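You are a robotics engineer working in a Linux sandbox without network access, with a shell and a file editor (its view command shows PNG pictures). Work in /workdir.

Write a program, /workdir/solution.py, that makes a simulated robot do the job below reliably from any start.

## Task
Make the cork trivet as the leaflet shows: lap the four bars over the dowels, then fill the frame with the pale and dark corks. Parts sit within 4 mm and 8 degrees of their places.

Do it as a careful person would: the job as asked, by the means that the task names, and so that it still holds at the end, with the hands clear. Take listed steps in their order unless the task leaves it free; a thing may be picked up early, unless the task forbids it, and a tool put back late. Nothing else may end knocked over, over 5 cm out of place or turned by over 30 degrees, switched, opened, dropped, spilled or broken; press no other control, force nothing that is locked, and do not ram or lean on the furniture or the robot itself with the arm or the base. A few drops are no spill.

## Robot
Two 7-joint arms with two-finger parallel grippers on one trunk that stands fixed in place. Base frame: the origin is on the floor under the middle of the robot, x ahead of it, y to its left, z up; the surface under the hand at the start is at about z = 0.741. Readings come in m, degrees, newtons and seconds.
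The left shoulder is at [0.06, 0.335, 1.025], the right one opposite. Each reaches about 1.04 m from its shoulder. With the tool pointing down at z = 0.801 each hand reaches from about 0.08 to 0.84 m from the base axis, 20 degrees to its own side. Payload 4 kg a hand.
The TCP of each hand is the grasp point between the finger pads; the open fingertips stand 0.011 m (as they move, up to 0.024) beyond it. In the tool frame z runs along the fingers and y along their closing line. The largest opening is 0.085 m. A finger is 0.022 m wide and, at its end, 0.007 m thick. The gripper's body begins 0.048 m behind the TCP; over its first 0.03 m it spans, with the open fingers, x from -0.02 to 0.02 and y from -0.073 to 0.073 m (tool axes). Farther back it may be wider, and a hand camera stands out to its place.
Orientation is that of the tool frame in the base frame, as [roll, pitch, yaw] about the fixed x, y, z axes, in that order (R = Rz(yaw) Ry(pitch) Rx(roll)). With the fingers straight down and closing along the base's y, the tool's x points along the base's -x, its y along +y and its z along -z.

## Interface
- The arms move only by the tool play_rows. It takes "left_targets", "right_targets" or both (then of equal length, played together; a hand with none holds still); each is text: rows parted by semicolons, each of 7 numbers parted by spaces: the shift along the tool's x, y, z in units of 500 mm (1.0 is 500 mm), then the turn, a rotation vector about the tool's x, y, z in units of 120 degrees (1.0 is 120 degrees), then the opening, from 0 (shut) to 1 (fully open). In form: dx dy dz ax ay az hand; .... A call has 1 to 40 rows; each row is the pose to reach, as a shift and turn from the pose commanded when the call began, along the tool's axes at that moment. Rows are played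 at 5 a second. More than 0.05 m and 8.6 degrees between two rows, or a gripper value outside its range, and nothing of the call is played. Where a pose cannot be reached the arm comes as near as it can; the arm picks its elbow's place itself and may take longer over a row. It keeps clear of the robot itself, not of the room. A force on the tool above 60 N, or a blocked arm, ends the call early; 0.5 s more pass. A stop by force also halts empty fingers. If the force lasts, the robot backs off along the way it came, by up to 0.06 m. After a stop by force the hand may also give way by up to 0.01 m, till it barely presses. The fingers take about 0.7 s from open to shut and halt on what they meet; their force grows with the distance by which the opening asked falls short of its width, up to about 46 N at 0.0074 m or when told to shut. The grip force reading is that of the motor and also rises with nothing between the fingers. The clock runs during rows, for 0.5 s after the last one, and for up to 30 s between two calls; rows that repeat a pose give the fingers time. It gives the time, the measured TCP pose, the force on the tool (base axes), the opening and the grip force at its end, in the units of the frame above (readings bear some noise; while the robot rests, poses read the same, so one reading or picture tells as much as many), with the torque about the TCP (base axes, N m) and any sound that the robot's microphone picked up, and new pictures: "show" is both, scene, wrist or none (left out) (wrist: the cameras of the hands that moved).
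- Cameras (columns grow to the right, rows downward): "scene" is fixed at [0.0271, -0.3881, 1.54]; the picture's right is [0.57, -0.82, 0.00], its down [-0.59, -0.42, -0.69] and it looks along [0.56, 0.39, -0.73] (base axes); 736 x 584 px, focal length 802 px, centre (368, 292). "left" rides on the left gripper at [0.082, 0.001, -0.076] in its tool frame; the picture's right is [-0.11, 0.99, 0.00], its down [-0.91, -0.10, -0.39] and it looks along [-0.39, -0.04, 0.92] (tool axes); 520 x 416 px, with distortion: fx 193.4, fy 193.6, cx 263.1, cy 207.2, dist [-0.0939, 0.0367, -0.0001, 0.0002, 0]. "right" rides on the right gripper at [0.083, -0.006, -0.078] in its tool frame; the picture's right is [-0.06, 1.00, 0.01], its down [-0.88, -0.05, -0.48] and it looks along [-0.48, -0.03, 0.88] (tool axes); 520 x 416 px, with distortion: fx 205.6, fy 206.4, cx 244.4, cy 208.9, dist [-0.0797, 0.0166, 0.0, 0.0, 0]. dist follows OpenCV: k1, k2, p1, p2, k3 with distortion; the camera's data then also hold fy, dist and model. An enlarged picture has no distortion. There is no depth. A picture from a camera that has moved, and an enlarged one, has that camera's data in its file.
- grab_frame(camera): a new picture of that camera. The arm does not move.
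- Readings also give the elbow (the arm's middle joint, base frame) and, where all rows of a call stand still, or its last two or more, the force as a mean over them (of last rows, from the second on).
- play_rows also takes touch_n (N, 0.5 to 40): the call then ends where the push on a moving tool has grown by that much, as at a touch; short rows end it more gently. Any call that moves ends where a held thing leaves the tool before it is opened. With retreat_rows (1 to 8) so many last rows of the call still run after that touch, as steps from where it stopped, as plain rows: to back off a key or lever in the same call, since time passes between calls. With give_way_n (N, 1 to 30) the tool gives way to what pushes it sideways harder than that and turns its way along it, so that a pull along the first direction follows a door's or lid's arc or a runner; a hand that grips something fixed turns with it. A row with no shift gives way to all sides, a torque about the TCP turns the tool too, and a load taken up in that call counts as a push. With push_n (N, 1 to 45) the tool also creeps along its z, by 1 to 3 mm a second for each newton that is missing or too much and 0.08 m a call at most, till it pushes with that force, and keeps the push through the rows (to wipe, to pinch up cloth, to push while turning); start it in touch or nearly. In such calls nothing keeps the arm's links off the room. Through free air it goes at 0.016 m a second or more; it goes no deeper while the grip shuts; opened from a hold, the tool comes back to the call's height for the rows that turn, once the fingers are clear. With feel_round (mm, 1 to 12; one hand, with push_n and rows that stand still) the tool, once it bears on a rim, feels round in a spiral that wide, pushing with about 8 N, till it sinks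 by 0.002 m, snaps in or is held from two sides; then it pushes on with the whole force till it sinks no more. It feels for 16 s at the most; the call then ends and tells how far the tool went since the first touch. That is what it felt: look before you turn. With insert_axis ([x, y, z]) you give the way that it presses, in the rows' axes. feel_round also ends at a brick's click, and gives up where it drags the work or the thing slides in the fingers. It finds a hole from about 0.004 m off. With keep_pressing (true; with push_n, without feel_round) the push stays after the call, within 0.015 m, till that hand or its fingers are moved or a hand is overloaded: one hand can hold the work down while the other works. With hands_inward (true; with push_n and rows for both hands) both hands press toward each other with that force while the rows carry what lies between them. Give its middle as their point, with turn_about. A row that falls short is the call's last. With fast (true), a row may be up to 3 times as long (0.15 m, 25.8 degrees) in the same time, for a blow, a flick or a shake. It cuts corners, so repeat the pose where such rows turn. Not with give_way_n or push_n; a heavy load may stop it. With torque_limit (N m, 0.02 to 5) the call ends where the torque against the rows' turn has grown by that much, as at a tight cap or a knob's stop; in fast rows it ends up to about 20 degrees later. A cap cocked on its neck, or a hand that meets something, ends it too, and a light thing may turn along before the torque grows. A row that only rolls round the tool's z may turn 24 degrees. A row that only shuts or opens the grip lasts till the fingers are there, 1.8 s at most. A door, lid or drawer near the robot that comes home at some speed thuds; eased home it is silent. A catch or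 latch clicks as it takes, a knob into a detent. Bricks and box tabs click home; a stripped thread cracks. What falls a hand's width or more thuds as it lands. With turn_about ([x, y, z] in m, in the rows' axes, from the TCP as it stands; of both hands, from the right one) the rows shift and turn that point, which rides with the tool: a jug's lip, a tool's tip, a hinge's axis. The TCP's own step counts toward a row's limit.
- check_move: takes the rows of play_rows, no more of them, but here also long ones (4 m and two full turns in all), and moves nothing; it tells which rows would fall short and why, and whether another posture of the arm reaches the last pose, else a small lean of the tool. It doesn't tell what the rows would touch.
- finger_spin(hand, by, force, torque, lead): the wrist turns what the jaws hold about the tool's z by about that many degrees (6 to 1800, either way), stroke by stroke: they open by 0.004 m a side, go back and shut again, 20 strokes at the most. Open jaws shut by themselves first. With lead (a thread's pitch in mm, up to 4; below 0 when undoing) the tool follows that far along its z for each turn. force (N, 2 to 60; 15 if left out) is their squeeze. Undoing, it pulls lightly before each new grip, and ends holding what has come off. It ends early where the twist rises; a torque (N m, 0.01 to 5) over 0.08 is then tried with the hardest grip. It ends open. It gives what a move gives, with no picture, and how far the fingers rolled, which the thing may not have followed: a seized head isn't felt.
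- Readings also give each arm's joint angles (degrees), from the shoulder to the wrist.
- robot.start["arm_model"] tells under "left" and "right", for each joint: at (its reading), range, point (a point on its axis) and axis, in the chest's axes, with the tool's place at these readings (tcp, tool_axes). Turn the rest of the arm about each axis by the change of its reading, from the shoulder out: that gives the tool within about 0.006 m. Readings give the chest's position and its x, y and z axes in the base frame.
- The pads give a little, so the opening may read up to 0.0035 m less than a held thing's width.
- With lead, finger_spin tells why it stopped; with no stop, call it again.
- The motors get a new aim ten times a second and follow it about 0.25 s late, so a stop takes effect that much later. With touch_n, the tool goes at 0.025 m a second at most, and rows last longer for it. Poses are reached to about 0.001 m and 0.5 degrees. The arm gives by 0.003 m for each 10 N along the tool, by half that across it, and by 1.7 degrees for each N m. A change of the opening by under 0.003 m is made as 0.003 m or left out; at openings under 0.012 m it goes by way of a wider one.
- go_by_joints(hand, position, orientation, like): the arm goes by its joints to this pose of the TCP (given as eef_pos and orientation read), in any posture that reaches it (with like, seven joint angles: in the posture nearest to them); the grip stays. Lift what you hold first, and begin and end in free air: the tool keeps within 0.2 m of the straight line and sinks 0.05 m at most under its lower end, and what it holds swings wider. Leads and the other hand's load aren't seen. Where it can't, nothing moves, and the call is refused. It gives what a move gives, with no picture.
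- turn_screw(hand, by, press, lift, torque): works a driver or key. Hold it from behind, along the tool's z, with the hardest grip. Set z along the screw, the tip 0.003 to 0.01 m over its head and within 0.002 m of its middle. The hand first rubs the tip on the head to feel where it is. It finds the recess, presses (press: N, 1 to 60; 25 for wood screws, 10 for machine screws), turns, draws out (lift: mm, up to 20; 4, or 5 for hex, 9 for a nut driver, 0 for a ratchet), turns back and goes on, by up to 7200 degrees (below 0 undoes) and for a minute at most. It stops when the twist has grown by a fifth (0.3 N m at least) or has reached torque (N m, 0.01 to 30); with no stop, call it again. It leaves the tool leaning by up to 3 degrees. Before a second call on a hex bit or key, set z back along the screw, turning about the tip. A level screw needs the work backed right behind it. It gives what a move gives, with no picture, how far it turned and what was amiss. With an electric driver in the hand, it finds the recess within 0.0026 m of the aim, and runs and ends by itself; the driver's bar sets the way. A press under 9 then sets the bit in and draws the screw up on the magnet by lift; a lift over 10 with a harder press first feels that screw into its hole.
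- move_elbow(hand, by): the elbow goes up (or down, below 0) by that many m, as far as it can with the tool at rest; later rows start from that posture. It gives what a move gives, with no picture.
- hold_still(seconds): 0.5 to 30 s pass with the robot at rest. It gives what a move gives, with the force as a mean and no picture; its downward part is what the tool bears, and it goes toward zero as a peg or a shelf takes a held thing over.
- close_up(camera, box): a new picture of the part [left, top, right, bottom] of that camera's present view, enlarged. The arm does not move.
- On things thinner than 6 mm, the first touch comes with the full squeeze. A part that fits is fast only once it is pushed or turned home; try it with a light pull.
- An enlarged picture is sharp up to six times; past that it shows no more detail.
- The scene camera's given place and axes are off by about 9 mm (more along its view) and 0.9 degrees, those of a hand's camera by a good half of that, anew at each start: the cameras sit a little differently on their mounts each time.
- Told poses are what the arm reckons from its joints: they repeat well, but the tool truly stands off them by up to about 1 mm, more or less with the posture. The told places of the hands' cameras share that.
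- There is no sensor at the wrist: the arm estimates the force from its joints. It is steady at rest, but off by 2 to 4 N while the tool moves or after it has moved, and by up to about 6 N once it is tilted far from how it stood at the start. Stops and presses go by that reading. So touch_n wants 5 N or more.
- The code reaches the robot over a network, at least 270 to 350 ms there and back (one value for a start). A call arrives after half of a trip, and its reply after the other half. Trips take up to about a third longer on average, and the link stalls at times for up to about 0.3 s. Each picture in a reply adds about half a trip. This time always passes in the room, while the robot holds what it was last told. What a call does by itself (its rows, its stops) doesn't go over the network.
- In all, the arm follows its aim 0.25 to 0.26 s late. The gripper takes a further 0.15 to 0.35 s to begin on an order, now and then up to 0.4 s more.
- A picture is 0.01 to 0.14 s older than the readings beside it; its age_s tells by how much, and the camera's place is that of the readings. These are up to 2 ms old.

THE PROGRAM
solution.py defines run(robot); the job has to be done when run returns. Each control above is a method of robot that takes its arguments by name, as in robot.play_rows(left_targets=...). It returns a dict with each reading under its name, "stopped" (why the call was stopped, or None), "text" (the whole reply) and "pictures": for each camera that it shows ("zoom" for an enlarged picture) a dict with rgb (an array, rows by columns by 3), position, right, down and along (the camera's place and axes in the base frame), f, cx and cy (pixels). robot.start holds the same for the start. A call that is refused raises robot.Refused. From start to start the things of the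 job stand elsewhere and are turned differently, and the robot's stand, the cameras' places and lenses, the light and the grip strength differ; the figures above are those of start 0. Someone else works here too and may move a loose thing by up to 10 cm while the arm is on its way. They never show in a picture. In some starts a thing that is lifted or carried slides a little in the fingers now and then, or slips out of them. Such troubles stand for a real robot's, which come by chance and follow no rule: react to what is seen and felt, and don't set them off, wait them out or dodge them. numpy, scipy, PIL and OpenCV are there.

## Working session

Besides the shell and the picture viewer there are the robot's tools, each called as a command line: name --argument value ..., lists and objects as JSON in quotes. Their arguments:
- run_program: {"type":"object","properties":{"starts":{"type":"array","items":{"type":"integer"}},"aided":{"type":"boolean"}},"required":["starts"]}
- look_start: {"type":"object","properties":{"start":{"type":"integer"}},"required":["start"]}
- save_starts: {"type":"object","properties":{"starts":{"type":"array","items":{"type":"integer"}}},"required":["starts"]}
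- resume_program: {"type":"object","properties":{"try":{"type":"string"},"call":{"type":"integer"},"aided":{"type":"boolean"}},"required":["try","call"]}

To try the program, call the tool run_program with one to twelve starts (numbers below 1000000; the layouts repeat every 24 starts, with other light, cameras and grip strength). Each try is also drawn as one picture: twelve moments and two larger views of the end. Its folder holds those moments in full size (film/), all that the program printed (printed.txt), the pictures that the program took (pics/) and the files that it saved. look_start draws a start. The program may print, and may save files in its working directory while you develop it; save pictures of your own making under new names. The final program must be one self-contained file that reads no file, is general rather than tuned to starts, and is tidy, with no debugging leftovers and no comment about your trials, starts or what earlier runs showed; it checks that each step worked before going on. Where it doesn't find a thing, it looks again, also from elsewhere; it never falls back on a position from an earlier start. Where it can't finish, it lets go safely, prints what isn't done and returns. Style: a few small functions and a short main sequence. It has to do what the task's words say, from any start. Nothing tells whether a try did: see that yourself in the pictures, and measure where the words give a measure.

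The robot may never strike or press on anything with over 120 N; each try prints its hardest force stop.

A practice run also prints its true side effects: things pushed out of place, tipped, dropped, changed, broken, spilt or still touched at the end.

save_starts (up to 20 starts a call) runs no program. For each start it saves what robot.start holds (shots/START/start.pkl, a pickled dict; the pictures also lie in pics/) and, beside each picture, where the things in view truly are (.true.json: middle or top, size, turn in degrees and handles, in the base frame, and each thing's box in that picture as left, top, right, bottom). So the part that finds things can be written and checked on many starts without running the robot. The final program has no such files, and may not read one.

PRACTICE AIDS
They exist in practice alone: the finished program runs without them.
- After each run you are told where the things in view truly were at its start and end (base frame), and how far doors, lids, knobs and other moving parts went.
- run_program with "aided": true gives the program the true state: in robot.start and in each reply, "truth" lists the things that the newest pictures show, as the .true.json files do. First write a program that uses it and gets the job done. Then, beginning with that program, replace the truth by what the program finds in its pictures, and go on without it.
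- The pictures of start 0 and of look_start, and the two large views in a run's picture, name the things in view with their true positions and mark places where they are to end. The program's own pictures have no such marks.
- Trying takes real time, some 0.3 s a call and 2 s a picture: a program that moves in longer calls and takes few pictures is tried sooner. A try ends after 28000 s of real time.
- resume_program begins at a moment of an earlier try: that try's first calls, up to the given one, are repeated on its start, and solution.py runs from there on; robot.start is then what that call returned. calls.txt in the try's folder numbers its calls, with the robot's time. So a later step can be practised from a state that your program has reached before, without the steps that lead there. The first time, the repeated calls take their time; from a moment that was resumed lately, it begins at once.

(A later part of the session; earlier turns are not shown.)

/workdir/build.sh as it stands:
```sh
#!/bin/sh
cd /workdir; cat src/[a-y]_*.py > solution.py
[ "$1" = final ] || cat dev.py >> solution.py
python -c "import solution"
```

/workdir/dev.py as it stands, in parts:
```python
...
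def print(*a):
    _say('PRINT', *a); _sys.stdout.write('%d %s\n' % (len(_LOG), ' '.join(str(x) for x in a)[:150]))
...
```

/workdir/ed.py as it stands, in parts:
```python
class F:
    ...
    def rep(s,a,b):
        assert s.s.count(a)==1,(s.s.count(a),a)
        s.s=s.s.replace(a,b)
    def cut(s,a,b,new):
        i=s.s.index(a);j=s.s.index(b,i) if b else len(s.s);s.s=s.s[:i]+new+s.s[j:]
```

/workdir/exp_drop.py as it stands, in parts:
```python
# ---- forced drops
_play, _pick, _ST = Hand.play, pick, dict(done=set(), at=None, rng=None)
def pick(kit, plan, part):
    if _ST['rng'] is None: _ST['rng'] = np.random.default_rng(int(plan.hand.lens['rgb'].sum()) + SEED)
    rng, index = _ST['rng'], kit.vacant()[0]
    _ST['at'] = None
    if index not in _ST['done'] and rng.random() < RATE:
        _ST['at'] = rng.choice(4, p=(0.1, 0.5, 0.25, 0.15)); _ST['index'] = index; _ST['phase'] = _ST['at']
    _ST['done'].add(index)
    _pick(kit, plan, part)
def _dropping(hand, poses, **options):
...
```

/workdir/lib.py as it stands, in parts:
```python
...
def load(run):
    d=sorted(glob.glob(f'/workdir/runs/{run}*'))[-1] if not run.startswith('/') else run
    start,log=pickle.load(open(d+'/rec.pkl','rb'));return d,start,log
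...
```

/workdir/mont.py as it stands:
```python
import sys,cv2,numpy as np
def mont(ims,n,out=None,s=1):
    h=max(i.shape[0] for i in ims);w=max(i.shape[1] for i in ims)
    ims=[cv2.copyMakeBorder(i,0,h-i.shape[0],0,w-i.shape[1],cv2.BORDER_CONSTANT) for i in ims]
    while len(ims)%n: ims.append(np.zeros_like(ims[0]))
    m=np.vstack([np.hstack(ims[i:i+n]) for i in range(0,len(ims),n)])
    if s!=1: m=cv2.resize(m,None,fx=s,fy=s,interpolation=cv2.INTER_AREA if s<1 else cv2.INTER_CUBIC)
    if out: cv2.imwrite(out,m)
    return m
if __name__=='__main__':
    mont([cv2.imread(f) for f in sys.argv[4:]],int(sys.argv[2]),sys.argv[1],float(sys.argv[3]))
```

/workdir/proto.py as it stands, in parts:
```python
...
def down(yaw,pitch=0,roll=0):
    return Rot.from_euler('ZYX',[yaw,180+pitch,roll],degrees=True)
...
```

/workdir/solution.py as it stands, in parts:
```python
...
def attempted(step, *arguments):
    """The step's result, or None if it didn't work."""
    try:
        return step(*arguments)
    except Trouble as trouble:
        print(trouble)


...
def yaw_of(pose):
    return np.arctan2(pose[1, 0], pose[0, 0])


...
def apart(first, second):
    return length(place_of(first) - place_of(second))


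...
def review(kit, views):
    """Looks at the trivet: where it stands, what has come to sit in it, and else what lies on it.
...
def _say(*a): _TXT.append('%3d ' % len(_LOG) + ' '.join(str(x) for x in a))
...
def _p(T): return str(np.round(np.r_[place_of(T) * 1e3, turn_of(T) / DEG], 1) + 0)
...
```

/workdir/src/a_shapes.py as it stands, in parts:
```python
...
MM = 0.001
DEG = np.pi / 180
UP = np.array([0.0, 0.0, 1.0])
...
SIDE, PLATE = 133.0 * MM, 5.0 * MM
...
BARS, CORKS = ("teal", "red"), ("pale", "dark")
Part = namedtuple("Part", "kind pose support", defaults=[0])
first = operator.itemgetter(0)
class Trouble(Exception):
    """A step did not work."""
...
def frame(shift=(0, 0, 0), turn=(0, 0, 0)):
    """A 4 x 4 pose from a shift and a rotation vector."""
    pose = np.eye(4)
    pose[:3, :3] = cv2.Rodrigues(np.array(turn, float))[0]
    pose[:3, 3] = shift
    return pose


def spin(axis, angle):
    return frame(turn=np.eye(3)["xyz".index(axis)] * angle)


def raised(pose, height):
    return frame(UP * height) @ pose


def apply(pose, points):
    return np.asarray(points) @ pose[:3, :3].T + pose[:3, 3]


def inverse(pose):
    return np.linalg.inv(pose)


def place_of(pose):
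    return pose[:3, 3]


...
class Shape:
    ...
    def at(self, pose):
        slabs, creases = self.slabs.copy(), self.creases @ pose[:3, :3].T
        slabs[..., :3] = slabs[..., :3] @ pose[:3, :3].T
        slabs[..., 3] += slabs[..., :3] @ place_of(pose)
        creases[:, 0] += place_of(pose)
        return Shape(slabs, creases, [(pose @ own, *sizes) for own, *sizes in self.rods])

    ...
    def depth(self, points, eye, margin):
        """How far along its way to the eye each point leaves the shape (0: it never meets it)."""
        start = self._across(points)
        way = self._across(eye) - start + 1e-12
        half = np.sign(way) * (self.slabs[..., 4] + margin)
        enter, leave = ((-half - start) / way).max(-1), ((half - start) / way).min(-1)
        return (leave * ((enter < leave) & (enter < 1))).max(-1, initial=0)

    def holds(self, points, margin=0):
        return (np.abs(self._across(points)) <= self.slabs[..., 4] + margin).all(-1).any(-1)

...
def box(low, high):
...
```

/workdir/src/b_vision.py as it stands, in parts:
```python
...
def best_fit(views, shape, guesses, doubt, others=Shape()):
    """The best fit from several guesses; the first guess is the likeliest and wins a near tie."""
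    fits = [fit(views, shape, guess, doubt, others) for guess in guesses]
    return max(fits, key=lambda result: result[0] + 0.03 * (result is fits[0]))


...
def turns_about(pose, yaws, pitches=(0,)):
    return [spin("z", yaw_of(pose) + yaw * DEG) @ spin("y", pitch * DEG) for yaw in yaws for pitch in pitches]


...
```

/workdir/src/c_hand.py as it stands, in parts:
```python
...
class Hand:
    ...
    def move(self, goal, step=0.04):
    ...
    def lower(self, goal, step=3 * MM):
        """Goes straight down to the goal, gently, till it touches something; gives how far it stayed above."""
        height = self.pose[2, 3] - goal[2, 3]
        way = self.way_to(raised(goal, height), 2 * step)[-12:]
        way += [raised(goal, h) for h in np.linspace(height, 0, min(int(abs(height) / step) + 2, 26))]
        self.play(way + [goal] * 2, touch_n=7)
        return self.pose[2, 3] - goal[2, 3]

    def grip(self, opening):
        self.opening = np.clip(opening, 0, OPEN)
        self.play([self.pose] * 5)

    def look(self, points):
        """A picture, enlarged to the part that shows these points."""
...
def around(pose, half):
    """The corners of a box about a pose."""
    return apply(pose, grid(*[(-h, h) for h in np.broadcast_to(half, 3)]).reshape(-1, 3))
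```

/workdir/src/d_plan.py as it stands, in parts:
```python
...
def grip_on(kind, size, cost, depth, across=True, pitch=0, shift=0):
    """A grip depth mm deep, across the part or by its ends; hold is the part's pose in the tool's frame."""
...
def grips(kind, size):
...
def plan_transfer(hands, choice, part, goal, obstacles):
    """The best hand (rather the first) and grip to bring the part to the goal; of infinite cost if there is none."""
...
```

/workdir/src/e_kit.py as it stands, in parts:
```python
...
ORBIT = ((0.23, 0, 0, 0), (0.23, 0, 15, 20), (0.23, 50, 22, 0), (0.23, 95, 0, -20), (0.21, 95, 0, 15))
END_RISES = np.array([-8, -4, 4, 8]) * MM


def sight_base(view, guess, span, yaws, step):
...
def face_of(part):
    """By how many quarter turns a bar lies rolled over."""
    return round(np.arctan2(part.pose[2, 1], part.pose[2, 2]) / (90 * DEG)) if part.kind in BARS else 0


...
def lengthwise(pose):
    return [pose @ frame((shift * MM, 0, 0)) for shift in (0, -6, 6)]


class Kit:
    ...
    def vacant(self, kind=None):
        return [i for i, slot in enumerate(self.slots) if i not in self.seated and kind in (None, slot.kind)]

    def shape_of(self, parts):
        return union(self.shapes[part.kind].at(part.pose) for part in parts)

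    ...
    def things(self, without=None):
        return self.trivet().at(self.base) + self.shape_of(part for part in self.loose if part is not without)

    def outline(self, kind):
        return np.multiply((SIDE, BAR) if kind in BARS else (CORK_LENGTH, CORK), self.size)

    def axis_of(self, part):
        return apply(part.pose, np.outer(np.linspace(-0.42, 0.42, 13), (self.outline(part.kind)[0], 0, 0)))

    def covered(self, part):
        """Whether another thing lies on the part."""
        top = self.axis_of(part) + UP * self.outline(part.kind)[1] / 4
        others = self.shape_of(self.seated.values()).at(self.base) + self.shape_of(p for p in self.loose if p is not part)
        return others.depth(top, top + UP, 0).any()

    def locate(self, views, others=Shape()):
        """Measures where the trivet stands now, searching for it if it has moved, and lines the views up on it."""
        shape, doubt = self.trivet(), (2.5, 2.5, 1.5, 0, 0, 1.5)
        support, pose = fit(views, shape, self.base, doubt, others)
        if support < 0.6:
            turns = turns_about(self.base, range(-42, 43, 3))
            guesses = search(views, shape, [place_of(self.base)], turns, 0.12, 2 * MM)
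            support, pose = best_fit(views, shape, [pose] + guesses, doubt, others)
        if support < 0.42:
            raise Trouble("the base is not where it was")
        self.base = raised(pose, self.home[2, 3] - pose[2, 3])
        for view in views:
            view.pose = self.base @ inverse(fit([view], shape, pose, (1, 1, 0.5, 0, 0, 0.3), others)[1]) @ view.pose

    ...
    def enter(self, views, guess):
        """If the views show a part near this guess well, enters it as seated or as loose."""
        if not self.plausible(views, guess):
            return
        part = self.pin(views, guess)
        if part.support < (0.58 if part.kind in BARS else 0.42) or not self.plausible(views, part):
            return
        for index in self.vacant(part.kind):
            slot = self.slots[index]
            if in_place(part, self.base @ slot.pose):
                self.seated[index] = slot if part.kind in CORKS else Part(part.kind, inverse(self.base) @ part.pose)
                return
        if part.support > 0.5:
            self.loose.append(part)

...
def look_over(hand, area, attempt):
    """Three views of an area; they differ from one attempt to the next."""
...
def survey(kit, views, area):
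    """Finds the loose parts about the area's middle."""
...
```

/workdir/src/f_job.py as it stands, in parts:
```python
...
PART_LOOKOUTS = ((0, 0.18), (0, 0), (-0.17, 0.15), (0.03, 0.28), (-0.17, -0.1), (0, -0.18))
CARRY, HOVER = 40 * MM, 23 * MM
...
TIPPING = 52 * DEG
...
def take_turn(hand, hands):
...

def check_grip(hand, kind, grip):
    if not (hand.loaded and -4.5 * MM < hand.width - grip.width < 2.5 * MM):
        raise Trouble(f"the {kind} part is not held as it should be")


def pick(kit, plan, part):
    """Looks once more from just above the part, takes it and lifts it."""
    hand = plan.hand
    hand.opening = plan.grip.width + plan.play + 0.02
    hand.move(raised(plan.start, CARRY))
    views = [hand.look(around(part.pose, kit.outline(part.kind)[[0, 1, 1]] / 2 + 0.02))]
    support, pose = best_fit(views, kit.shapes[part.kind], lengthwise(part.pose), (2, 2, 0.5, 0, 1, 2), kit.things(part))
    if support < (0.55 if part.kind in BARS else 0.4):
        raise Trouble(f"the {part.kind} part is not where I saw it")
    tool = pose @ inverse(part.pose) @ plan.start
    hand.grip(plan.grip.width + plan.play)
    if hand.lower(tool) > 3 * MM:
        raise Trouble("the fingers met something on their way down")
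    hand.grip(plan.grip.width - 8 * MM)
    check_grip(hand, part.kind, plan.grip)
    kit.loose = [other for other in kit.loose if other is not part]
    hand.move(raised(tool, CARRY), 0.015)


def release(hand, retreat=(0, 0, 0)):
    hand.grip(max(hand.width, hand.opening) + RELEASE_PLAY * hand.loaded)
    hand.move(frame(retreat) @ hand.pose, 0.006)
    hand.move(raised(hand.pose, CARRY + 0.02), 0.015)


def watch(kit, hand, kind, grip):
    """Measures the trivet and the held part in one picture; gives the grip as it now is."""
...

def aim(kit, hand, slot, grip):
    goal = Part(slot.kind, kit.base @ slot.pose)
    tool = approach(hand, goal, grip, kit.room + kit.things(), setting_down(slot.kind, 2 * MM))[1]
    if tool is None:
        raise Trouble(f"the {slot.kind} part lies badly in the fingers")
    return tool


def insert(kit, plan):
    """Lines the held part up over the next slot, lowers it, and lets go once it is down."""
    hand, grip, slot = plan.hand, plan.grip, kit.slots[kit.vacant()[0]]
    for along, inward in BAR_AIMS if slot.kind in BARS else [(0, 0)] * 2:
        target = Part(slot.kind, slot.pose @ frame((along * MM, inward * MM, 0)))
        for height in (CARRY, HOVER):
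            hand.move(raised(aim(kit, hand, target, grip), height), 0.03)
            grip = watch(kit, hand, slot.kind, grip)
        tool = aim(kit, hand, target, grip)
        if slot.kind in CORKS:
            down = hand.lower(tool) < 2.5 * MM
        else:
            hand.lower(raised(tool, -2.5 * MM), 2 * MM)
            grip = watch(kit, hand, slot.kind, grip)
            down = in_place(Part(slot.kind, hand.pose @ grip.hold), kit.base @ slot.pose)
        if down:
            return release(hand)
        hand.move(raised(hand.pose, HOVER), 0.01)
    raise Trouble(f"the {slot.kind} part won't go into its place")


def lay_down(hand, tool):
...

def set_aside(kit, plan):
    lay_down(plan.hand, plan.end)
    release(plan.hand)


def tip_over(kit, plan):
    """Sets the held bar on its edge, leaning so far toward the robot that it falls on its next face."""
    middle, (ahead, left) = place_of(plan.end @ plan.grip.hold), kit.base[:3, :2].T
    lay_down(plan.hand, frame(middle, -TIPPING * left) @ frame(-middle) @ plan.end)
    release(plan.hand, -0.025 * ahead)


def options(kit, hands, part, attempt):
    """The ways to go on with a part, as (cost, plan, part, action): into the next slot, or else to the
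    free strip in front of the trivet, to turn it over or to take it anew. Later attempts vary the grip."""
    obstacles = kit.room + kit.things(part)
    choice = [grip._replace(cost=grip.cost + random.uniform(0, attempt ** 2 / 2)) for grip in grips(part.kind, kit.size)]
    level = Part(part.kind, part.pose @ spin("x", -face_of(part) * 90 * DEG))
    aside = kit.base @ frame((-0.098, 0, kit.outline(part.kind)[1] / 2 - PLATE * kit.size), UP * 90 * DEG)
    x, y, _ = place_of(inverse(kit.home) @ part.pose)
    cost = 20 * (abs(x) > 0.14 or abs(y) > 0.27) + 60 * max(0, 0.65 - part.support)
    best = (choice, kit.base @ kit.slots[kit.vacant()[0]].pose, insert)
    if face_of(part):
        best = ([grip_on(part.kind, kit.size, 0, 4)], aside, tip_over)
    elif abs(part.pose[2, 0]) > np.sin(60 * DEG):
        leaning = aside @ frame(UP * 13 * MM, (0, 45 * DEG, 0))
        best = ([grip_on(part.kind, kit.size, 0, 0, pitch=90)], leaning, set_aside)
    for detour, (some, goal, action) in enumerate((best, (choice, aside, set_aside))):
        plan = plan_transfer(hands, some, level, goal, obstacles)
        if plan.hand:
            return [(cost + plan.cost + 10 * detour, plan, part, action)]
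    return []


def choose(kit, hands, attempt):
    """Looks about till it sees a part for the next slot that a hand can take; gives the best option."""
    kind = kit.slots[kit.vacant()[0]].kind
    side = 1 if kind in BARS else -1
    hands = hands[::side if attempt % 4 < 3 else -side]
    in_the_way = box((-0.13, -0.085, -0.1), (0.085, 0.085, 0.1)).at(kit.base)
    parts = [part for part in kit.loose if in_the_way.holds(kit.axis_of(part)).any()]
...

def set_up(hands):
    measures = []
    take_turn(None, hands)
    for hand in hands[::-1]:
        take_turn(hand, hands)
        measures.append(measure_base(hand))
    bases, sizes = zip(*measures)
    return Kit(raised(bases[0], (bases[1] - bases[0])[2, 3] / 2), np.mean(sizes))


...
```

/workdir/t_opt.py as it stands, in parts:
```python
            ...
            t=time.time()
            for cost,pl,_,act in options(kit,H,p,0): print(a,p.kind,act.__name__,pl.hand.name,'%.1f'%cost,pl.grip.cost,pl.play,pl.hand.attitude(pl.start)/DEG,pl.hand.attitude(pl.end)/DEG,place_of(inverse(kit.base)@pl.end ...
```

```bash
cd /workdir && export OMP_NUM_THREADS=1 && grep -H "not where I saw" runs/*/dbg.txt | grep -v 020_start99 | cut -c1-90; cat > t_mv.py <<'EOF'
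from lib import *
import re
for d in sorted(glob.glob('/workdir/runs/0*')):
    try: txt=open(d+'/dbg.txt').read()
    except: continue
    for n,kind in re.findall(r'(\d+) PRINT the (\w+) part is not where',txt):
        n=int(n);_,start,log=load(d)
        if 'truth' not in start or d.endswith('020_start99'): continue
        def parts(lo,hi):
            P={}
            for m,k,c in log[lo:hi]:
                for t in c.get('truth') or []:
                    if t['name'].endswith(('frame bar',' cork','trivet base')): P[t['name'][:4],*np.round(np.array(t['centre'])*1e3).astype(int).tolist()]=int(t['yaw'])
            return P
        a,b=parts(n-11,n-5),parts(n,n+12)
        print(d[-12:],n,kind,'\n  before',[(k,v) for k,v in a.items() if k not in b and k[0][:3]==kind[:3]],'\n  after',[(k,v) for k,v in b.items() if k not in a and k[0][:3]==kind[:3]],'\n  same',[(k,v) for k,v in b.items() if k in a and k[0] in ('teal','red ','triv')])
EOF
python t_mv.py
```

```text
runs/009_start25/dbg.txt:141 PRINT the pale part is not where I saw it
runs/009_start25/dbg.txt:147 PRINT the pale part is not where I saw it
runs/009_start30/dbg.txt: 88 PRINT the red part is not where I saw it
runs/010_start49/dbg.txt: 83 PRINT the red part is not where I saw it
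runs/010_start52/dbg.txt: 68 PRINT the red part is not where I saw it
runs/016_start72/dbg.txt: 39 PRINT the teal part is not where I saw it
runs/017_start1042/dbg.txt:506 PRINT the dark part is not where I saw it
runs/017_start1042/dbg.txt:529 PRINT the dark part is not where I saw it
runs/017_start74/dbg.txt: 92 PRINT the red part is not where I saw it
runs/017_start74/dbg.txt:265 PRINT the pale part is not where I saw it
runs/017_start74/dbg.txt:282 PRINT the pale part is not where I saw it
runs/017_start74/dbg.txt:300 PRINT the pale part is not where I saw it
runs/017_start74/dbg.txt:318 PRINT the pale part is not where I saw it
runs/017_start74/dbg.txt:336 PRINT the pale part is not where I saw it
runs/017_start74/dbg.txt:354 PRINT the pale part is not where I saw it
runs/017_start74/dbg.txt:373 PRINT the pale part is not where I saw it
runs/017_start74/dbg.txt:391 PRINT the pale part is not where I saw it
runs/017_start74/dbg.txt:410 PRINT the pale part is not where I saw it
runs/017_start74/dbg.txt:428 PRINT the pale part is not where I saw it
runs/017_start74/dbg.txt:446 PRINT the pale part is not where I saw it
runs/017_start74/dbg.txt:465 PRINT the pale part is not where I saw it
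runs/017_start76/dbg.txt:166 PRINT the pale part is not where I saw it
runs/017_start76/dbg.txt:183 PRINT the pale part is not where I saw it
runs/017_start76/dbg.txt:201 PRINT the pale part is not where I saw it
runs/017_start76/dbg.txt:246 PRINT the pale part is not where I saw it
runs/017_start76/dbg.txt:263 PRINT the pale part is not where I saw it
runs/017_start76/dbg.txt:282 PRINT the pale part is not where I saw it
runs/017_start76/dbg.txt:327 PRINT the pale part is not where I saw it
runs/017_start76/dbg.txt:344 PRINT the pale part is not where I saw it
runs/017_start76/dbg.txt:362 PRINT the pale part is not where I saw it
runs/017_start76/dbg.txt:408 PRINT the pale part is not where I saw it
runs/017_start76/dbg.txt:425 PRINT the pale part is not where I saw it
runs/017_start76/dbg.txt:443 PRINT the pale part is not where I saw it
runs/017_start76/dbg.txt:461 PRINT the pale part is not where I saw it
runs/017_start76/dbg.txt:479 PRINT the pale part is not where I saw it
runs/017_start76/dbg.txt:498 PRINT the pale part is not where I saw it
runs/017_start76/dbg.txt:516 PRINT the pale part is not where I saw it
runs/017_start76/dbg.txt:534 PRINT the pale part is not where I saw it
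runs/017_start76/dbg.txt:552 PRINT the pale part is not where I saw it
runs/017_start76/dbg.txt:572 PRINT the pale part is not where I saw it
runs/017_start76/dbg.txt:590 PRINT the pale part is not where I saw it
runs/017_start76/dbg.txt:608 PRINT the pale part is not where I saw it
runs/017_start78/dbg.txt:313 PRINT the pale part is not where I saw it
runs/017_start78/dbg.txt:331 PRINT the pale part is not where I saw it
runs/017_start78/dbg.txt:350 PRINT the pale part is not where I saw it
runs/017_start78/dbg.txt:430 PRINT the pale part is not where I saw it
runs/018_start74/dbg.txt:476 PRINT the dark part is not where I saw it
runs/018_start76/dbg.txt: 67 PRINT the teal part is not where I saw it
runs/020_start106/dbg.txt: 57 PRINT the teal part is not where I saw it
runs/020_start106/dbg.txt:145 PRINT the teal part is not where I saw it
runs/020_start96/dbg.txt: 40 PRINT the teal part is not where I saw it
runs/021_start102/dbg.txt:279 PRINT the dark part is not where I saw it
/009_start25 141 pale 
  before [(('pale', 647, 32, 762), -91)] 
  after [] 
  same [(('triv', 636, 58, 752), -91), (('teal', 694, 57, 755), 89), (('teal', 579, 58, 755), 89), (('red ', 638, 115, 755), -1), (('red ', 636, 0, 755), -1)]
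/009_start25 147 pale 
  before [] 
  after [(('pale', 725, -144, 752), -92), (('pale', 725, -143, 797), -92), (('pale', 600, 83, 808), -90), (('pale', 598, 84, 785), -90)] 
  same [(('triv', 636, 58, 752), -91), (('teal', 694, 57, 755), 89), (('teal', 579, 58, 755), 89), (('red ', 638, 115, 755), -1), (('red ', 636, 0, 755), -1)]
/009_start30 88 red 
  before [(('red ', 707, 230, 750), -80)] 
  after [(('red ', 628, 262, 750), -79), (('red ', 628, 263, 796), -79), (('red ', 579, 21, 801), 173), (('red ', 578, 20, 779), 173), (('red ', 578, 19, 779), 173)] 
  same [(('triv', 586, 83, 754), -97), (('teal', 524, 90, 757), 83), (('teal', 648, 75, 757), -97), (('red ', 594, 145, 757), -7)]
/010_start49 83 red 
  before [] 
  after [] 
  same [(('triv', 635, 57, 752), -91), (('teal', 596, 155, 764), 91), (('teal', 647, 122, 760), 90), (('red ', 580, 224, 749), 110), (('red ', 655, 178, 765), 42)]
/010_start52 68 red 
  before [(('red ', 604, 271, 750), -99)] 
  after [(('red ', 524, 301, 750), -99), (('red ', 524, 300, 750), -98)] 
  same [(('triv', 599, 77, 753), -87), (('teal', 544, 75, 756), -88), (('teal', 655, 80, 756), 93), (('red ', 656, 271, 750), 79)]
/016_start72 39 teal 
  before [(('teal', 571, 130, 756), -116)] 
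  after [(('teal', 560, 88, 756), -116)] 
  same [(('triv', 614, -60, 759), -101), (('teal', 734, 118, 756), 76), (('red ', 626, 133, 756), 67), (('red ', 688, 123, 756), -114)]
17_start1042 506 dark 
  before [] 
  after [] 
  same [(('triv', 612, -7, 752), -81), (('teal', 671, 3, 755), -81), (('teal', 551, -16, 755), -81), (('red ', 602, 53, 755), 9), (('red ', 621, -67, 755), 9)]
17_start1042 529 dark 
  before [] 
  after [] 
  same [(('triv', 612, -7, 752), -81), (('teal', 671, 3, 755), -81), (('teal', 551, -16, 755), -81), (('red ', 602, 53, 755), 9), (('red ', 621, -67, 755), 9)]
/017_start74 92 red 
  before [(('red ', 595, 233, 746), -89)] 
  after [(('red ', 543, 239, 746), -90)] 
  same [(('triv', 629, 50, 749), -89), (('teal', 691, 51, 752), -89), (('teal', 567, 48, 752), -89), (('red ', 713, 216, 746), -87)]
/017_start74 265 pale 
  before [] 
  after [] 
  same [(('triv', 629, 49, 749), -89), (('teal', 691, 51, 752), -89), (('teal', 567, 48, 752), -89), (('red ', 628, 111, 752), 0), (('red ', 630, -13, 752), 1)]
/017_start74 282 pale 
  before [] 
  after [] 
  same [(('triv', 629, 49, 749), -89), (('teal', 691, 51, 752), -89), (('teal', 567, 48, 752), -89), (('red ', 628, 111, 752), 0), (('red ', 630, -13, 752), 1)]
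/017_start74 300 pale 
  before [] 
  after [] 
  same [(('triv', 629, 49, 749), -89), (('teal', 691, 51, 752), -89), (('teal', 567, 48, 752), -89), (('red ', 628, 111, 752), 0), (('red ', 630, -13, 752), 1)]
/017_start74 318 pale 
  before [] 
  after [] 
  same [(('triv', 629, 49, 749), -89), (('teal', 691, 51, 752), -89), (('teal', 567, 48, 752), -89), (('red ', 628, 111, 752), 0), (('red ', 630, -13, 752), 1)]
/017_start74 336 pale 
  before [] 
  after [] 
  same [(('triv', 629, 49, 749), -89), (('teal', 691, 51, 752), -89), (('teal', 567, 48, 752), -89), (('red ', 628, 111, 752), 0), (('red ', 630, -13, 752), 1)]
/017_start74 354 pale 
  before [] 
  after [] 
  same [(('triv', 629, 49, 749), -89), (('teal', 691, 51, 752), -89), (('teal', 567, 48, 752), -89), (('red ', 628, 111, 752), 0), (('red ', 630, -13, 752), 1)]
/017_start74 373 pale 
  before [] 
  after [] 
  same [(('triv', 629, 49, 749), -89), (('teal', 691, 51, 752), -89), (('teal', 567, 48, 752), -89), (('red ', 628, 111, 752), 0), (('red ', 630, -13, 752), 1)]
/017_start74 391 pale 
  before [] 
  after [] 
  same [(('triv', 629, 49, 749), -89), (('teal', 691, 51, 752), -89), (('teal', 567, 48, 752), -89), (('red ', 628, 111, 752), 0), (('red ', 630, -13, 752), 1)]
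/017_start74 410 pale 
  before [] 
  after [] 
  same [(('triv', 629, 49, 749), -89), (('teal', 691, 51, 752), -89), (('teal', 567, 48, 752), -89), (('red ', 628, 111, 752), 0), (('red ', 630, -13, 752), 1)]
/017_start74 428 pale 
  before [] 
  after [] 
  same [(('triv', 629, 49, 749), -89), (('teal', 691, 51, 752), -89), (('teal', 567, 48, 752), -89), (('red ', 628, 111, 752), 0), (('red ', 630, -13, 752), 1)]
/017_start74 446 pale 
  before [] 
  after [] 
  same [(('triv', 629, 49, 749), -89), (('teal', 691, 51, 752), -89), (('teal', 567, 48, 752), -89), (('red ', 628, 111, 752), 0), (('red ', 630, -13, 752), 1)]
/017_start74 465 pale 
  before [] 
  after [] 
  same [(('triv', 629, 49, 749), -89), (('teal', 691, 51, 752), -89), (('teal', 567, 48, 752), -89), (('red ', 628, 111, 752), 0), (('red ', 630, -13, 752), 1)]
/017_start76 166 pale 
  before [] 
  after [] 
  same [(('triv', 601, 76, 753), -87), (('teal', 657, 79, 756), -87), (('teal', 545, 74, 756), 93), (('red ', 598, 132, 756), 3), (('red ', 604, 21, 756), -177)]
/017_start76 183 pale 
  before [] 
  after [] 
  same [(('triv', 601, 76, 753), -87), (('teal', 657, 79, 756), -87), (('teal', 545, 74, 756), 93), (('red ', 598, 132, 756), 3), (('red ', 604, 21, 756), -177)]
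/017_start76 201 pale 
  before [] 
  after [] 
  same [(('triv', 601, 76, 753), -87), (('teal', 657, 79, 756), -87), (('teal', 545, 74, 756), 93), (('red ', 598, 132, 756), 3), (('red ', 604, 21, 756), -177)]
/017_start76 246 pale 
  before [] 
  after [] 
  same [(('triv', 601, 76, 753), -87), (('teal', 657, 79, 756), -87), (('teal', 546, 74, 756), 93), (('red ', 599, 132, 756), 3), (('red ', 604, 21, 756), -177)]
/017_start76 263 pale 
  before [] 
  after [] 
  same [(('triv', 601, 76, 753), -87), (('teal', 657, 79, 756), -87), (('teal', 546, 74, 756), 93), (('red ', 599, 132, 756), 3), (('red ', 604, 21, 756), -177)]
/017_start76 282 pale 
  before [] 
  after [] 
  same [(('triv', 601, 76, 753), -87), (('teal', 657, 79, 756), -87), (('teal', 546, 74, 756), 93), (('red ', 599, 132, 756), 3), (('red ', 604, 21, 756), -177)]
/017_start76 327 pale 
  before [] 
  after [] 
  same [(('triv', 601, 76, 753), -87), (('teal', 657, 79, 756), -87), (('teal', 546, 74, 756), 93), (('red ', 599, 132, 756), 3), (('red ', 604, 21, 756), -177)]
/017_start76 344 pale 
  before [] 
  after [] 
  same [(('triv', 601, 76, 753), -87), (('teal', 657, 79, 756), -87), (('teal', 546, 74, 756), 93), (('red ', 599, 132, 756), 3), (('red ', 604, 21, 756), -177)]
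/017_start76 362 pale 
  before [] 
  after [] 
  same [(('triv', 601, 76, 753), -87), (('teal', 657, 79, 756), -87), (('teal', 546, 74, 756), 93), (('red ', 599, 132, 756), 3), (('red ', 604, 21, 756), -177)]
/017_start76 408 pale 
  before [] 
  after [] 
  same [(('triv', 601, 76, 753), -87), (('teal', 657, 79, 756), -87), (('teal', 546, 74, 756), 93), (('red ', 599, 132, 756), 3), (('red ', 604, 21, 756), -177)]
/017_start76 425 pale 
  before [] 
  after [] 
  same [(('triv', 601, 76, 753), -87), (('teal', 657, 79, 756), -87), (('teal', 546, 74, 756), 93), (('red ', 599, 132, 756), 3), (('red ', 604, 21, 756), -177)]
/017_start76 443 pale 
  before [] 
  after [] 
  same [(('triv', 601, 76, 753), -87), (('teal', 657, 79, 756), -87), (('teal', 546, 74, 756), 93), (('red ', 599, 132, 756), 3), (('red ', 604, 21, 756), -177)]
/017_start76 461 pale 
  before [] 
  after [] 
  same [(('triv', 601, 76, 753), -87), (('teal', 657, 79, 756), -87), (('teal', 546, 74, 756), 93), (('red ', 599, 132, 756), 3), (('red ', 604, 21, 756), -177)]
/017_start76 479 pale 
  before [] 
  after [] 
  same [(('triv', 601, 76, 753), -87), (('teal', 657, 79, 756), -87), (('teal', 546, 74, 756), 93), (('red ', 599, 132, 756), 3), (('red ', 604, 21, 756), -177)]
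/017_start76 498 pale 
  before [] 
  after [] 
  same [(('triv', 601, 76, 753), -87), (('teal', 657, 79, 756), -87), (('teal', 546, 74, 756), 93), (('red ', 599, 132, 756), 3), (('red ', 604, 21, 756), -177)]
/017_start76 516 pale 
  before [] 
  after [] 
  same [(('triv', 601, 76, 753), -87), (('teal', 657, 79, 756), -87), (('teal', 546, 74, 756), 93), (('red ', 599, 132, 756), 3), (('red ', 604, 21, 756), -177)]
/017_start76 534 pale 
  before [] 
  after [] 
  same [(('triv', 601, 76, 753), -87), (('teal', 657, 79, 756), -87), (('teal', 546, 74, 756), 93), (('red ', 599, 132, 756), 3), (('red ', 604, 21, 756), -177)]
/017_start76 552 pale 
  before [] 
  after [] 
  same [(('triv', 601, 76, 753), -87), (('teal', 657, 79, 756), -87), (('teal', 546, 74, 756), 93), (('red ', 599, 132, 756), 3), (('red ', 604, 21, 756), -177)]
/017_start76 572 pale 
  before [] 
  after [] 
  same [(('triv', 601, 76, 753), -87), (('teal', 657, 79, 756), -87), (('teal', 546, 74, 756), 93), (('red ', 599, 132, 756), 3), (('red ', 604, 21, 756), -177)]
/017_start76 590 pale 
  before [] 
  after [] 
  same [(('triv', 601, 76, 753), -87), (('teal', 657, 79, 756), -87), (('teal', 546, 74, 756), 93), (('red ', 599, 132, 756), 3), (('red ', 604, 21, 756), -177)]
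/017_start76 608 pale 
  before [] 
  after [] 
  same [(('triv', 601, 76, 753), -87), (('teal', 657, 79, 756), -87), (('teal', 546, 74, 756), 93), (('red ', 599, 132, 756), 3), (('red ', 604, 21, 756), -177)]
/017_start78 313 pale 
  before [] 
  after [] 
  same [(('triv', 585, 82, 754), -96), (('teal', 648, 76, 757), 84), (('teal', 523, 88, 757), -96), (('red ', 592, 145, 757), 174), (('red ', 579, 20, 757), -6)]
/017_start78 331 pale 
  before [] 
  after [] 
  same [(('triv', 585, 82, 754), -96), (('teal', 648, 76, 757), 84), (('teal', 523, 88, 757), -96), (('red ', 592, 145, 757), 174), (('red ', 579, 20, 757), -6)]
/017_start78 350 pale 
  before [] 
  after [] 
  same [(('triv', 585, 82, 754), -96), (('teal', 648, 76, 757), 84), (('teal', 523, 88, 757), -96), (('red ', 592, 145, 757), 174), (('red ', 579, 20, 757), -6)]
/017_start78 430 pale 
  before [] 
  after [] 
  same [(('triv', 587, 90, 754), -99), (('teal', 649, 79, 757), 81), (('teal', 525, 100, 757), -99), (('red ', 596, 151, 757), 171), (('red ', 577, 28, 757), -10)]
/018_start74 476 dark 
  before [] 
  after [] 
  same [(('triv', 629, 50, 749), -89), (('teal', 567, 48, 752), -89), (('teal', 692, 51, 752), -89), (('red ', 628, 112, 752), -179), (('red ', 631, -12, 752), -179)]
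/018_start76 67 teal 
  before [(('teal', 565, 277, 750), 92)] 
  after [(('teal', 513, 269, 750), 83)] 
  same [(('triv', 601, 77, 753), -87), (('teal', 657, 80, 756), -87), (('red ', 604, 271, 750), -99), (('red ', 656, 271, 750), 79)]
020_start106 57 teal 
  before [] 
  after [] 
  same [(('triv', 611, -7, 752), -82), (('teal', 542, 93, 753), -73), (('teal', 616, 163, 749), -82), (('red ', 559, 155, 749), -81), (('red ', 673, 171, 749), -82)]
020_start106 145 teal 
  before [(('teal', 507, -22, 749), -81)] 
  after [(('teal', 512, 76, 749), -81), (('teal', 513, 76, 749), -81)] 
  same [(('triv', 611, -7, 752), -82), (('teal', 616, 163, 749), -82), (('red ', 559, 155, 749), -81), (('red ', 673, 171, 749), -82)]
/020_start96 40 teal 
  before [(('teal', 571, 130, 756), -116)] 
  after [(('teal', 561, 102, 756), -116)] 
  same [(('triv', 615, -59, 759), -101), (('teal', 734, 118, 756), 76), (('red ', 626, 133, 756), 67), (('red ', 688, 123, 756), -114)]
```

```bash
cd /workdir && export OMP_NUM_THREADS=1 && cp -r src old/v3b && cat ed.py && python - <<'EOF'
from ed import F
with F('src/f_job.py') as f:
    f.cut('def check_grip(', 'def release(', '''def close_in(kit, plan, part):
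    """Looks once more from just above the part; gives the plan, corrected for where the part lies."""
    hand, shape = plan.hand, kit.shapes[part.kind]
    hand.opening = plan.grip.width + plan.play + 0.02
    hand.move(raised(plan.start, CARRY))
    kit.loose = [other for other in kit.loose if other is not part]
    views = [hand.look(around(part.pose, kit.outline(part.kind)[[0, 1, 1]] / 2 + 0.02))]
    support, pose = best_fit(views, shape, lengthwise(part.pose), (2, 2, 0.5, 0, 1, 2), kit.things())
    if support < (0.55 if part.kind in BARS else 0.4):
        raise Trouble(f"the {part.kind} part is not where I saw it")
    return plan._replace(start=pose @ inverse(part.pose) @ plan.start)


def check_grip(hand, grip):
    if not (hand.loaded and -4.5 * MM < hand.width - grip.width < 2.5 * MM):
        raise Trouble("the part is not held as it should be")


def pick(plan):
    hand = plan.hand
    hand.grip(plan.grip.width + plan.play)
    if hand.lower(plan.start) > 3 * MM:
        raise Trouble("the fingers met something on their way down")
    hand.grip(plan.grip.width - 8 * MM)
    check_grip(hand, plan.grip)
    hand.move(raised(plan.start, CARRY), 0.015)


''')
EOF
sed -n 1,60p src/f_job.py
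```

```text
class F:
    def __init__(s,p): s.p='/workdir/'+p;s.s=open(s.p).read()
    def __enter__(s): return s
    def __exit__(s,e,*a):
        if e is None: open(s.p,'w').write(s.s)
    def rep(s,a,b):
        assert s.s.count(a)==1,(s.s.count(a),a)
        s.s=s.s.replace(a,b)
    def cut(s,a,b,new):
        i=s.s.index(a);j=s.s.index(b,i) if b else len(s.s);s.s=s.s[:i]+new+s.s[j:]


# ---------------------------------------------------------------- the job

# Where to look for parts, from the base: ahead, and toward the side on which they are likeliest.
PART_LOOKOUTS = ((0, 0.18), (0, 0), (-0.17, 0.15), (0.03, 0.28), (-0.17, -0.1), (0, -0.18))
CARRY, HOVER = 40 * MM, 23 * MM
# Aims for a bar in mm, along it and inward; its holes leave more room outward.
BAR_AIMS = ((0, -1.1), (0, -1.1), (0, 0), (0, -2.2), (1.2, -1.1), (-1.2, -1.1))
TIPPING = 52 * DEG
ATTEMPTS = 12


def take_turn(hand, hands):
    for other in hands:
        if other is not hand:
            attempted(other.park)


def close_in(kit, plan, part):
    """Looks once more from just above the part; gives the plan, corrected for where the part lies."""
    hand, shape = plan.hand, kit.shapes[part.kind]
    hand.opening = plan.grip.width + plan.play + 0.02
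    hand.move(raised(plan.start, CARRY))
    kit.loose = [other for other in kit.loose if other is not part]
    views = [hand.look(around(part.pose, kit.outline(part.kind)[[0, 1, 1]] / 2 + 0.02))]
    support, pose = best_fit(views, shape, lengthwise(part.pose), (2, 2, 0.5, 0, 1, 2), kit.things())
    if support < (0.55 if part.kind in BARS else 0.4):
        raise Trouble(f"the {part.kind} part is not where I saw it")
    return plan._replace(start=pose @ inverse(part.pose) @ plan.start)


def check_grip(hand, grip):
    if not (hand.loaded and -4.5 * MM < hand.width - grip.width < 2.5 * MM):
        raise Trouble("the part is not held as it should be")


def pick(plan):
    hand = plan.hand
    hand.grip(plan.grip.width + plan.play)
    if hand.lower(plan.start) > 3 * MM:
        raise Trouble("the fingers met something on their way down")
    hand.grip(plan.grip.width - 8 * MM)
    check_grip(hand, plan.grip)
    hand.move(raised(plan.start, CARRY), 0.015)


def release(hand, retreat=(0, 0, 0)):
    hand.grip(max(hand.width, hand.opening) + RELEASE_PLAY * hand.loaded)
    hand.move(frame(retreat) @ hand.pose, 0.006)
    hand.move(raised(hand.pose, CARRY + 0.02), 0.015)


def watch(kit, hand, kind, grip):
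    """Measures the trivet and the held part in one picture; gives the grip as it now is."""
    check_grip(hand, kind, grip)
    shape, guess = kit.shapes[kind], hand.pose @ grip.hold
    views = [hand.look(np.r_[around(kit.base, (0.08, 0.08, 0.02)), shape.at(guess).creases[:, 0]])]
    kit.locate(views, shape.at(guess))
    clamped = np.abs(grip.hold[1, :3])
```

```bash
cd /workdir && export OMP_NUM_THREADS=1 && python - <<'EOF'
from ed import F
with F('src/f_job.py') as f:
    f.cut('def watch(', 'def aim(', '''def watch(kit, hand, kind, grip):
    """Measures the trivet and the held part, which may have slid, in one picture; gives the grip as it now is."""
    check_grip(hand, grip)
    shape, guess, pads = kit.shapes[kind], hand.pose @ grip.hold, hand.pose @ frame(UP * 18 * MM)
    views = [hand.look(np.r_[around(kit.base, (0.08, 0.08, 0.02)), shape.at(guess).creases[:, 0]])]
    kit.locate(views, shape.at(guess))
    slides = itertools.product((0, -6, 6), (0, -4, 4), (0, -4, 4, -8, 8, -12, 12) if kind in BARS else (0, -8, 8))
    guesses = [pads @ frame((x * MM, 0, z * MM), (0, turn * DEG, 0)) @ inverse(pads) @ guess for x, z, turn in slides]
    clamped = np.abs(grip.hold[1, :3])
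    support, pose = best_fit(views, shape, guesses, np.r_[4 - 3.3 * clamped, 0.7 + 7 * clamped * (0, 1, 1)])
    if support < (0.6 if kind in BARS else 0.4):
        raise Trouble(f"I can't make out the {kind} part in the fingers")
    return grip._replace(hold=inverse(hand.pose) @ pose)


''')
    f.rep('''    """Lines the held part up over the next slot, lowers it, and lets go once it is down."""
    hand, grip, slot = plan.hand, plan.grip, kit.slots[kit.vacant()[0]]
''','''    """Takes the part, lines it up over the next slot, lowers it, and lets go once it is down."""
    hand, grip, slot = plan.hand, plan.grip, kit.next_slot()
    pick(plan)
''')
    f.cut('def set_aside(', 'def set_up(', '''def set_aside(kit, plan):
    pick(plan)
    lay_down(plan.hand, plan.end)
    release(plan.hand)


def tip_over(kit, plan):
    """Sets a bar on its edge, leaning so far toward the robot that it falls on its next face."""
    middle, (ahead, left) = place_of(plan.end @ plan.grip.hold), kit.base[:3, :2].T
    pick(plan)
    lay_down(plan.hand, frame(middle, -TIPPING * left) @ frame(-middle) @ plan.end)
    release(plan.hand, -0.025 * ahead)


def draw_free(kit, plan):
    """Draws a part along with the shut fingertips on its top."""
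    hand, way = plan.hand, place_of((plan.end - plan.start) @ plan.grip.hold)
    hand.grip(0)
    hand.lower(raised(plan.start, -5 * MM))
    hand.move(raised(hand.pose, -1.5 * MM))
    release(hand, way * (1, 1, 0))


def ways_for(kit, part, attempt):
    """The ways to go on with a part, as (action, grips, goal), the best first. If it can't go straight into the
    next slot, it goes to the free strip in front of the trivet: a bar to be turned over, a standing cork to be laid
    down, any part to be taken anew. Later attempts vary the grip, and draw a hemmed-in part free."""
    kind, size = part.kind, kit.size
    choice = [grip._replace(cost=grip.cost + random.uniform(0, attempt ** 2 / 2)) for grip in grips(kind, size)]
    aside = kit.base @ frame((-0.098, 0, kit.outline(kind)[1] / 2 - PLATE * size), UP * 90 * DEG)
    if face_of(part):
        yield tip_over, [grip_on(kind, size, 0, 4)], aside
    elif abs(part.pose[2, 0]) > np.sin(60 * DEG):
        yield set_aside, [grip_on(kind, size, 0, 0, pitch=90)], aside @ frame(UP * 13 * MM, (0, 45 * DEG, 0))
    else:
        yield insert, choice, kit.base @ kit.next_slot().pose
    yield set_aside, choice, aside
    if attempt > 0 and part.support > SURE:
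        yield draw_free, [grip_on(kind, size, 0, 0)._replace(width=0)], kit.freer_pose(part)


def options(kit, hands, part, attempt):
    """The first way that a hand can manage, if there is one, as (cost, plan, part, action)."""
    obstacles = kit.room + kit.things(part)
    level = Part(part.kind, part.pose @ spin("x", -face_of(part) * 90 * DEG))
    cost = 20 * (not kit.on_board(part)) + 60 * max(0, SURE - part.support)
    for detour, (action, choice, goal) in enumerate(ways_for(kit, part, attempt)):
        plan = plan_transfer(hands, choice, level, goal, obstacles)
        if plan.hand:
            return [(cost + plan.cost + 10 * detour, plan, part, action)]
    return []


def choose(kit, hands, attempt):
    """Looks about till it sees a part for the next slot that a hand can take; gives the best option."""
    kind = kit.next_slot().kind
    side = 1 if kind in BARS else -1
    hands = hands[::side if attempt % 4 < 3 else -side]
    in_the_way = box((-0.13, -0.085, -0.1), (0.085, 0.085, 0.1)).at(kit.base)
    parts = [part for part in kit.loose if in_the_way.holds(kit.axis_of(part)).any()]
    for lookout in (None, *PART_LOOKOUTS):
        if lookout:
            take_turn(hands[0], hands)
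            area = kit.home @ frame((lookout[0], side * lookout[1], 0))
            parts = kit.loose = []
            survey(kit, look_over(hands[0], area, attempt), area)
        if not kit.vacant(kind):
            raise Trouble(f"the {kind} part is in its place after all")
        found = [option for part in parts if part.kind == kind and not kit.covered(part)
                 for option in options(kit, hands, part, attempt)]
        if found:
            return min(found, key=first)[1:]
    raise Trouble(f"I see no {kind} part that I can take")


def move_part(kit, hands, attempt):
    """Brings one part a step nearer to its place. After a mishap it puts the part back and lets go."""
    plan, part, action = choose(kit, hands, attempt)
    take_turn(plan.hand, hands)
    try:
        action(kit, close_in(kit, plan, part))
    except Trouble:
        try:
            if plan.hand.loaded:
                lay_down(plan.hand, plan.start)
        finally:
            release(plan.hand)
        raise


''')
with F('src/e_kit.py') as f:
    f.rep('''END_RISES = np.array([-8, -4, 4, 8]) * MM
''','''END_RISES = np.array([-8, -4, 4, 8]) * MM
SURE = 0.65  # the share of a part's edges from which on it is beyond doubt
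''')
    f.rep('''    def shape_of(self''','''    def next_slot(self):
        return self.slots[self.vacant()[0]]

    def shape_of(self''')
    f.cut('''    def covered(self''','''    def locate(''','''    def on_board(self, part):
        return (np.abs(apply(inverse(self.home), place_of(part.pose))[:2]) < (0.14, 0.27)).all()

    def covered(self, part):
        """Whether another part lies on the part."""
        top = self.axis_of(part) + UP * self.outline(part.kind)[1] / 4
        others = self.shape_of(other for other in self.loose if other is not part)
        return (others + self.shape_of(self.seated.values()).at(self.base)).depth(top, top + UP, 0).any()

    def freer_pose(self, part):
        """The part's pose, shifted a little in the least crowded direction."""
        def crowding(shift):
            swept = self.axis_of(part)[:, None] + np.outer((0.3, 0.6, 1), shift)
            return sum(others.holds(swept, radius + gap * MM).sum() / (gap + 3) for gap in (-2, 5, 12))

        others, radius = self.things(part), self.outline(part.kind)[1] / 2
        shifts = [25 * MM * turn[:3, 0] for turn in turns_about(part.pose, range(0, 360, 45))]
        return frame(min(shifts, key=crowding)) @ part.pose

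''')
    f.rep('if part.support > 0.5:','if part.support > (0.5 if self.on_board(part) else SURE):')
EOF
cat exp_tip.py; python - <<'EOF'
import re
s=open('/workdir/exp_drop.py').read()
s=s.replace("_play, _pick, _ST = Hand.play, pick,","_play, _pick, _ST = Hand.play, close_in,").replace("def pick(kit, plan, part):","def close_in(kit, plan, part):").replace("    _pick(kit, plan, part)","    return _pick(kit, plan, part)")
open('/workdir/exp_drop.py','w').write(s)
EOF
sed -i 's/options(kit,H,p,0)/options(kit,H,p,1)/' t_opt.py; python t_opt.py 020/99:386
```

```text
def assemble(kit, hands):
    global TIPPING
    plan, part, action = choose(kit, hands, 0)
    for attempt, angle in enumerate((52, 50, 54, 52, 50, 54, 52, 48)):
        TIPPING = angle * DEG
        aside = kit.base @ frame((-0.098, 0, kit.outline(part.kind)[1] / 2 - PLATE * kit.size), UP * 90 * DEG)
        level = Part(part.kind, part.pose @ spin("x", -face_of(part) * 90 * DEG))
        plan = plan_transfer(hands, [grip_on(part.kind, kit.size, 0, 4)], level, aside, kit.room + kit.things(part))
        attempted(lambda: (pick(kit, plan, part), tip_over(kit, plan)))
        review(kit, look_over(hands[0], kit.base, attempt))
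        L = [p for p in kit.loose if apart(p.pose, aside) < 0.05]
        if not L: plan, part, action = choose(kit, hands, 0); continue
        part = L[0]
        _say('DROP angle', angle, 'face', face_of(part), _p(inverse(aside) @ part.pose))
    return []
020/99:386 pale draw_free right 20.0 0 0.012 [  0.42  -0.14 108.81] [  0.42  -0.14 108.81] [ -44.85 -111.99    4.6 ] 17.1s
```

```bash
cd /workdir && sed -i 's/    if support < (0.6 if kind in BARS else 0.4):/    if support < 0.4:/' src/f_job.py && cat > exp_draw.py <<'EOF'


def assemble(kit, hands):
    def find(hand, kind, pose):
        kit.loose = []; area = frame((*place_of(pose)[:2], kit.home[2, 3]))
        survey(kit, look_over(hand, area, 0), area)
        return min((p for p in kit.loose if p.kind == kind), key=lambda p: apart(p.pose, pose))
    def draws(H, part, yaws):
        for yaw in yaws:
            level = Part(part.kind, part.pose @ spin("x", -face_of(part) * 90 * DEG))
            goal = frame(25 * MM * turns_about(kit.base, [yaw])[0][:3, 0]) @ level.pose
            plan = plan_transfer(H[:1], [grip_on(part.kind, kit.size, 0, 0)._replace(width=0)], level, goal, kit.room + kit.things(part))
            attempted(lambda: draw_free(kit, close_in(kit, plan, part)))
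            new = find(H[0], part.kind, goal)
            _say('DROP draw', part.kind, yaw, 'face', face_of(new), np.round((place_of(new.pose) - place_of(part.pose)) @ kit.base[:3, :3] * 1e3), round((yaw_of(new.pose) - yaw_of(part.pose)) / DEG))
            part = new
        return part
    plan, part, action = choose(kit, hands, 0)
    draws(hands, part, (90, 180, -45))
    kit.slots = kit.slots[4:]; H = hands[::-1]
    plan, part, action = choose(kit, hands, 0)
    part = draws(H, part, (-90,))
    aside = kit.base @ frame((-0.098, 0, kit.outline(part.kind)[1] / 2 - PLATE * kit.size), UP * 90 * DEG)
    plan = plan_transfer(H, grips('pale', kit.size), part, aside, kit.room + kit.things(part))
    set_aside(kit, close_in(kit, plan, part))
    part = draws(H, find(H[0], 'pale', aside), (0, 180, 90, -45))
    plan = plan_transfer(H, [grip_on('pale', kit.size, 0, 12, True, p, s) for p in (-45, 45) for s in (-8, 8)], part, aside @ frame(UP * 12.2 * MM * kit.size, (0, 90 * DEG, 0)), kit.room + kit.things(part))
    set_aside(kit, close_in(kit, plan, part))
    for k in range(3):
        review(kit, look_over(H[0], kit.base, k))
        _say('DROP state', kit.vacant(), [_p(inverse(aside) @ p.pose) + '%.2f' % p.support for p in kit.loose if apart(p.pose, aside) < 0.07])
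        if 0 not in kit.vacant(): break
        attempted(move_part, kit, hands, k)
    return []
EOF
./build.sh; cat exp_draw.py >> solution.py; python -c "import solution"
```

```text
(no output)
```

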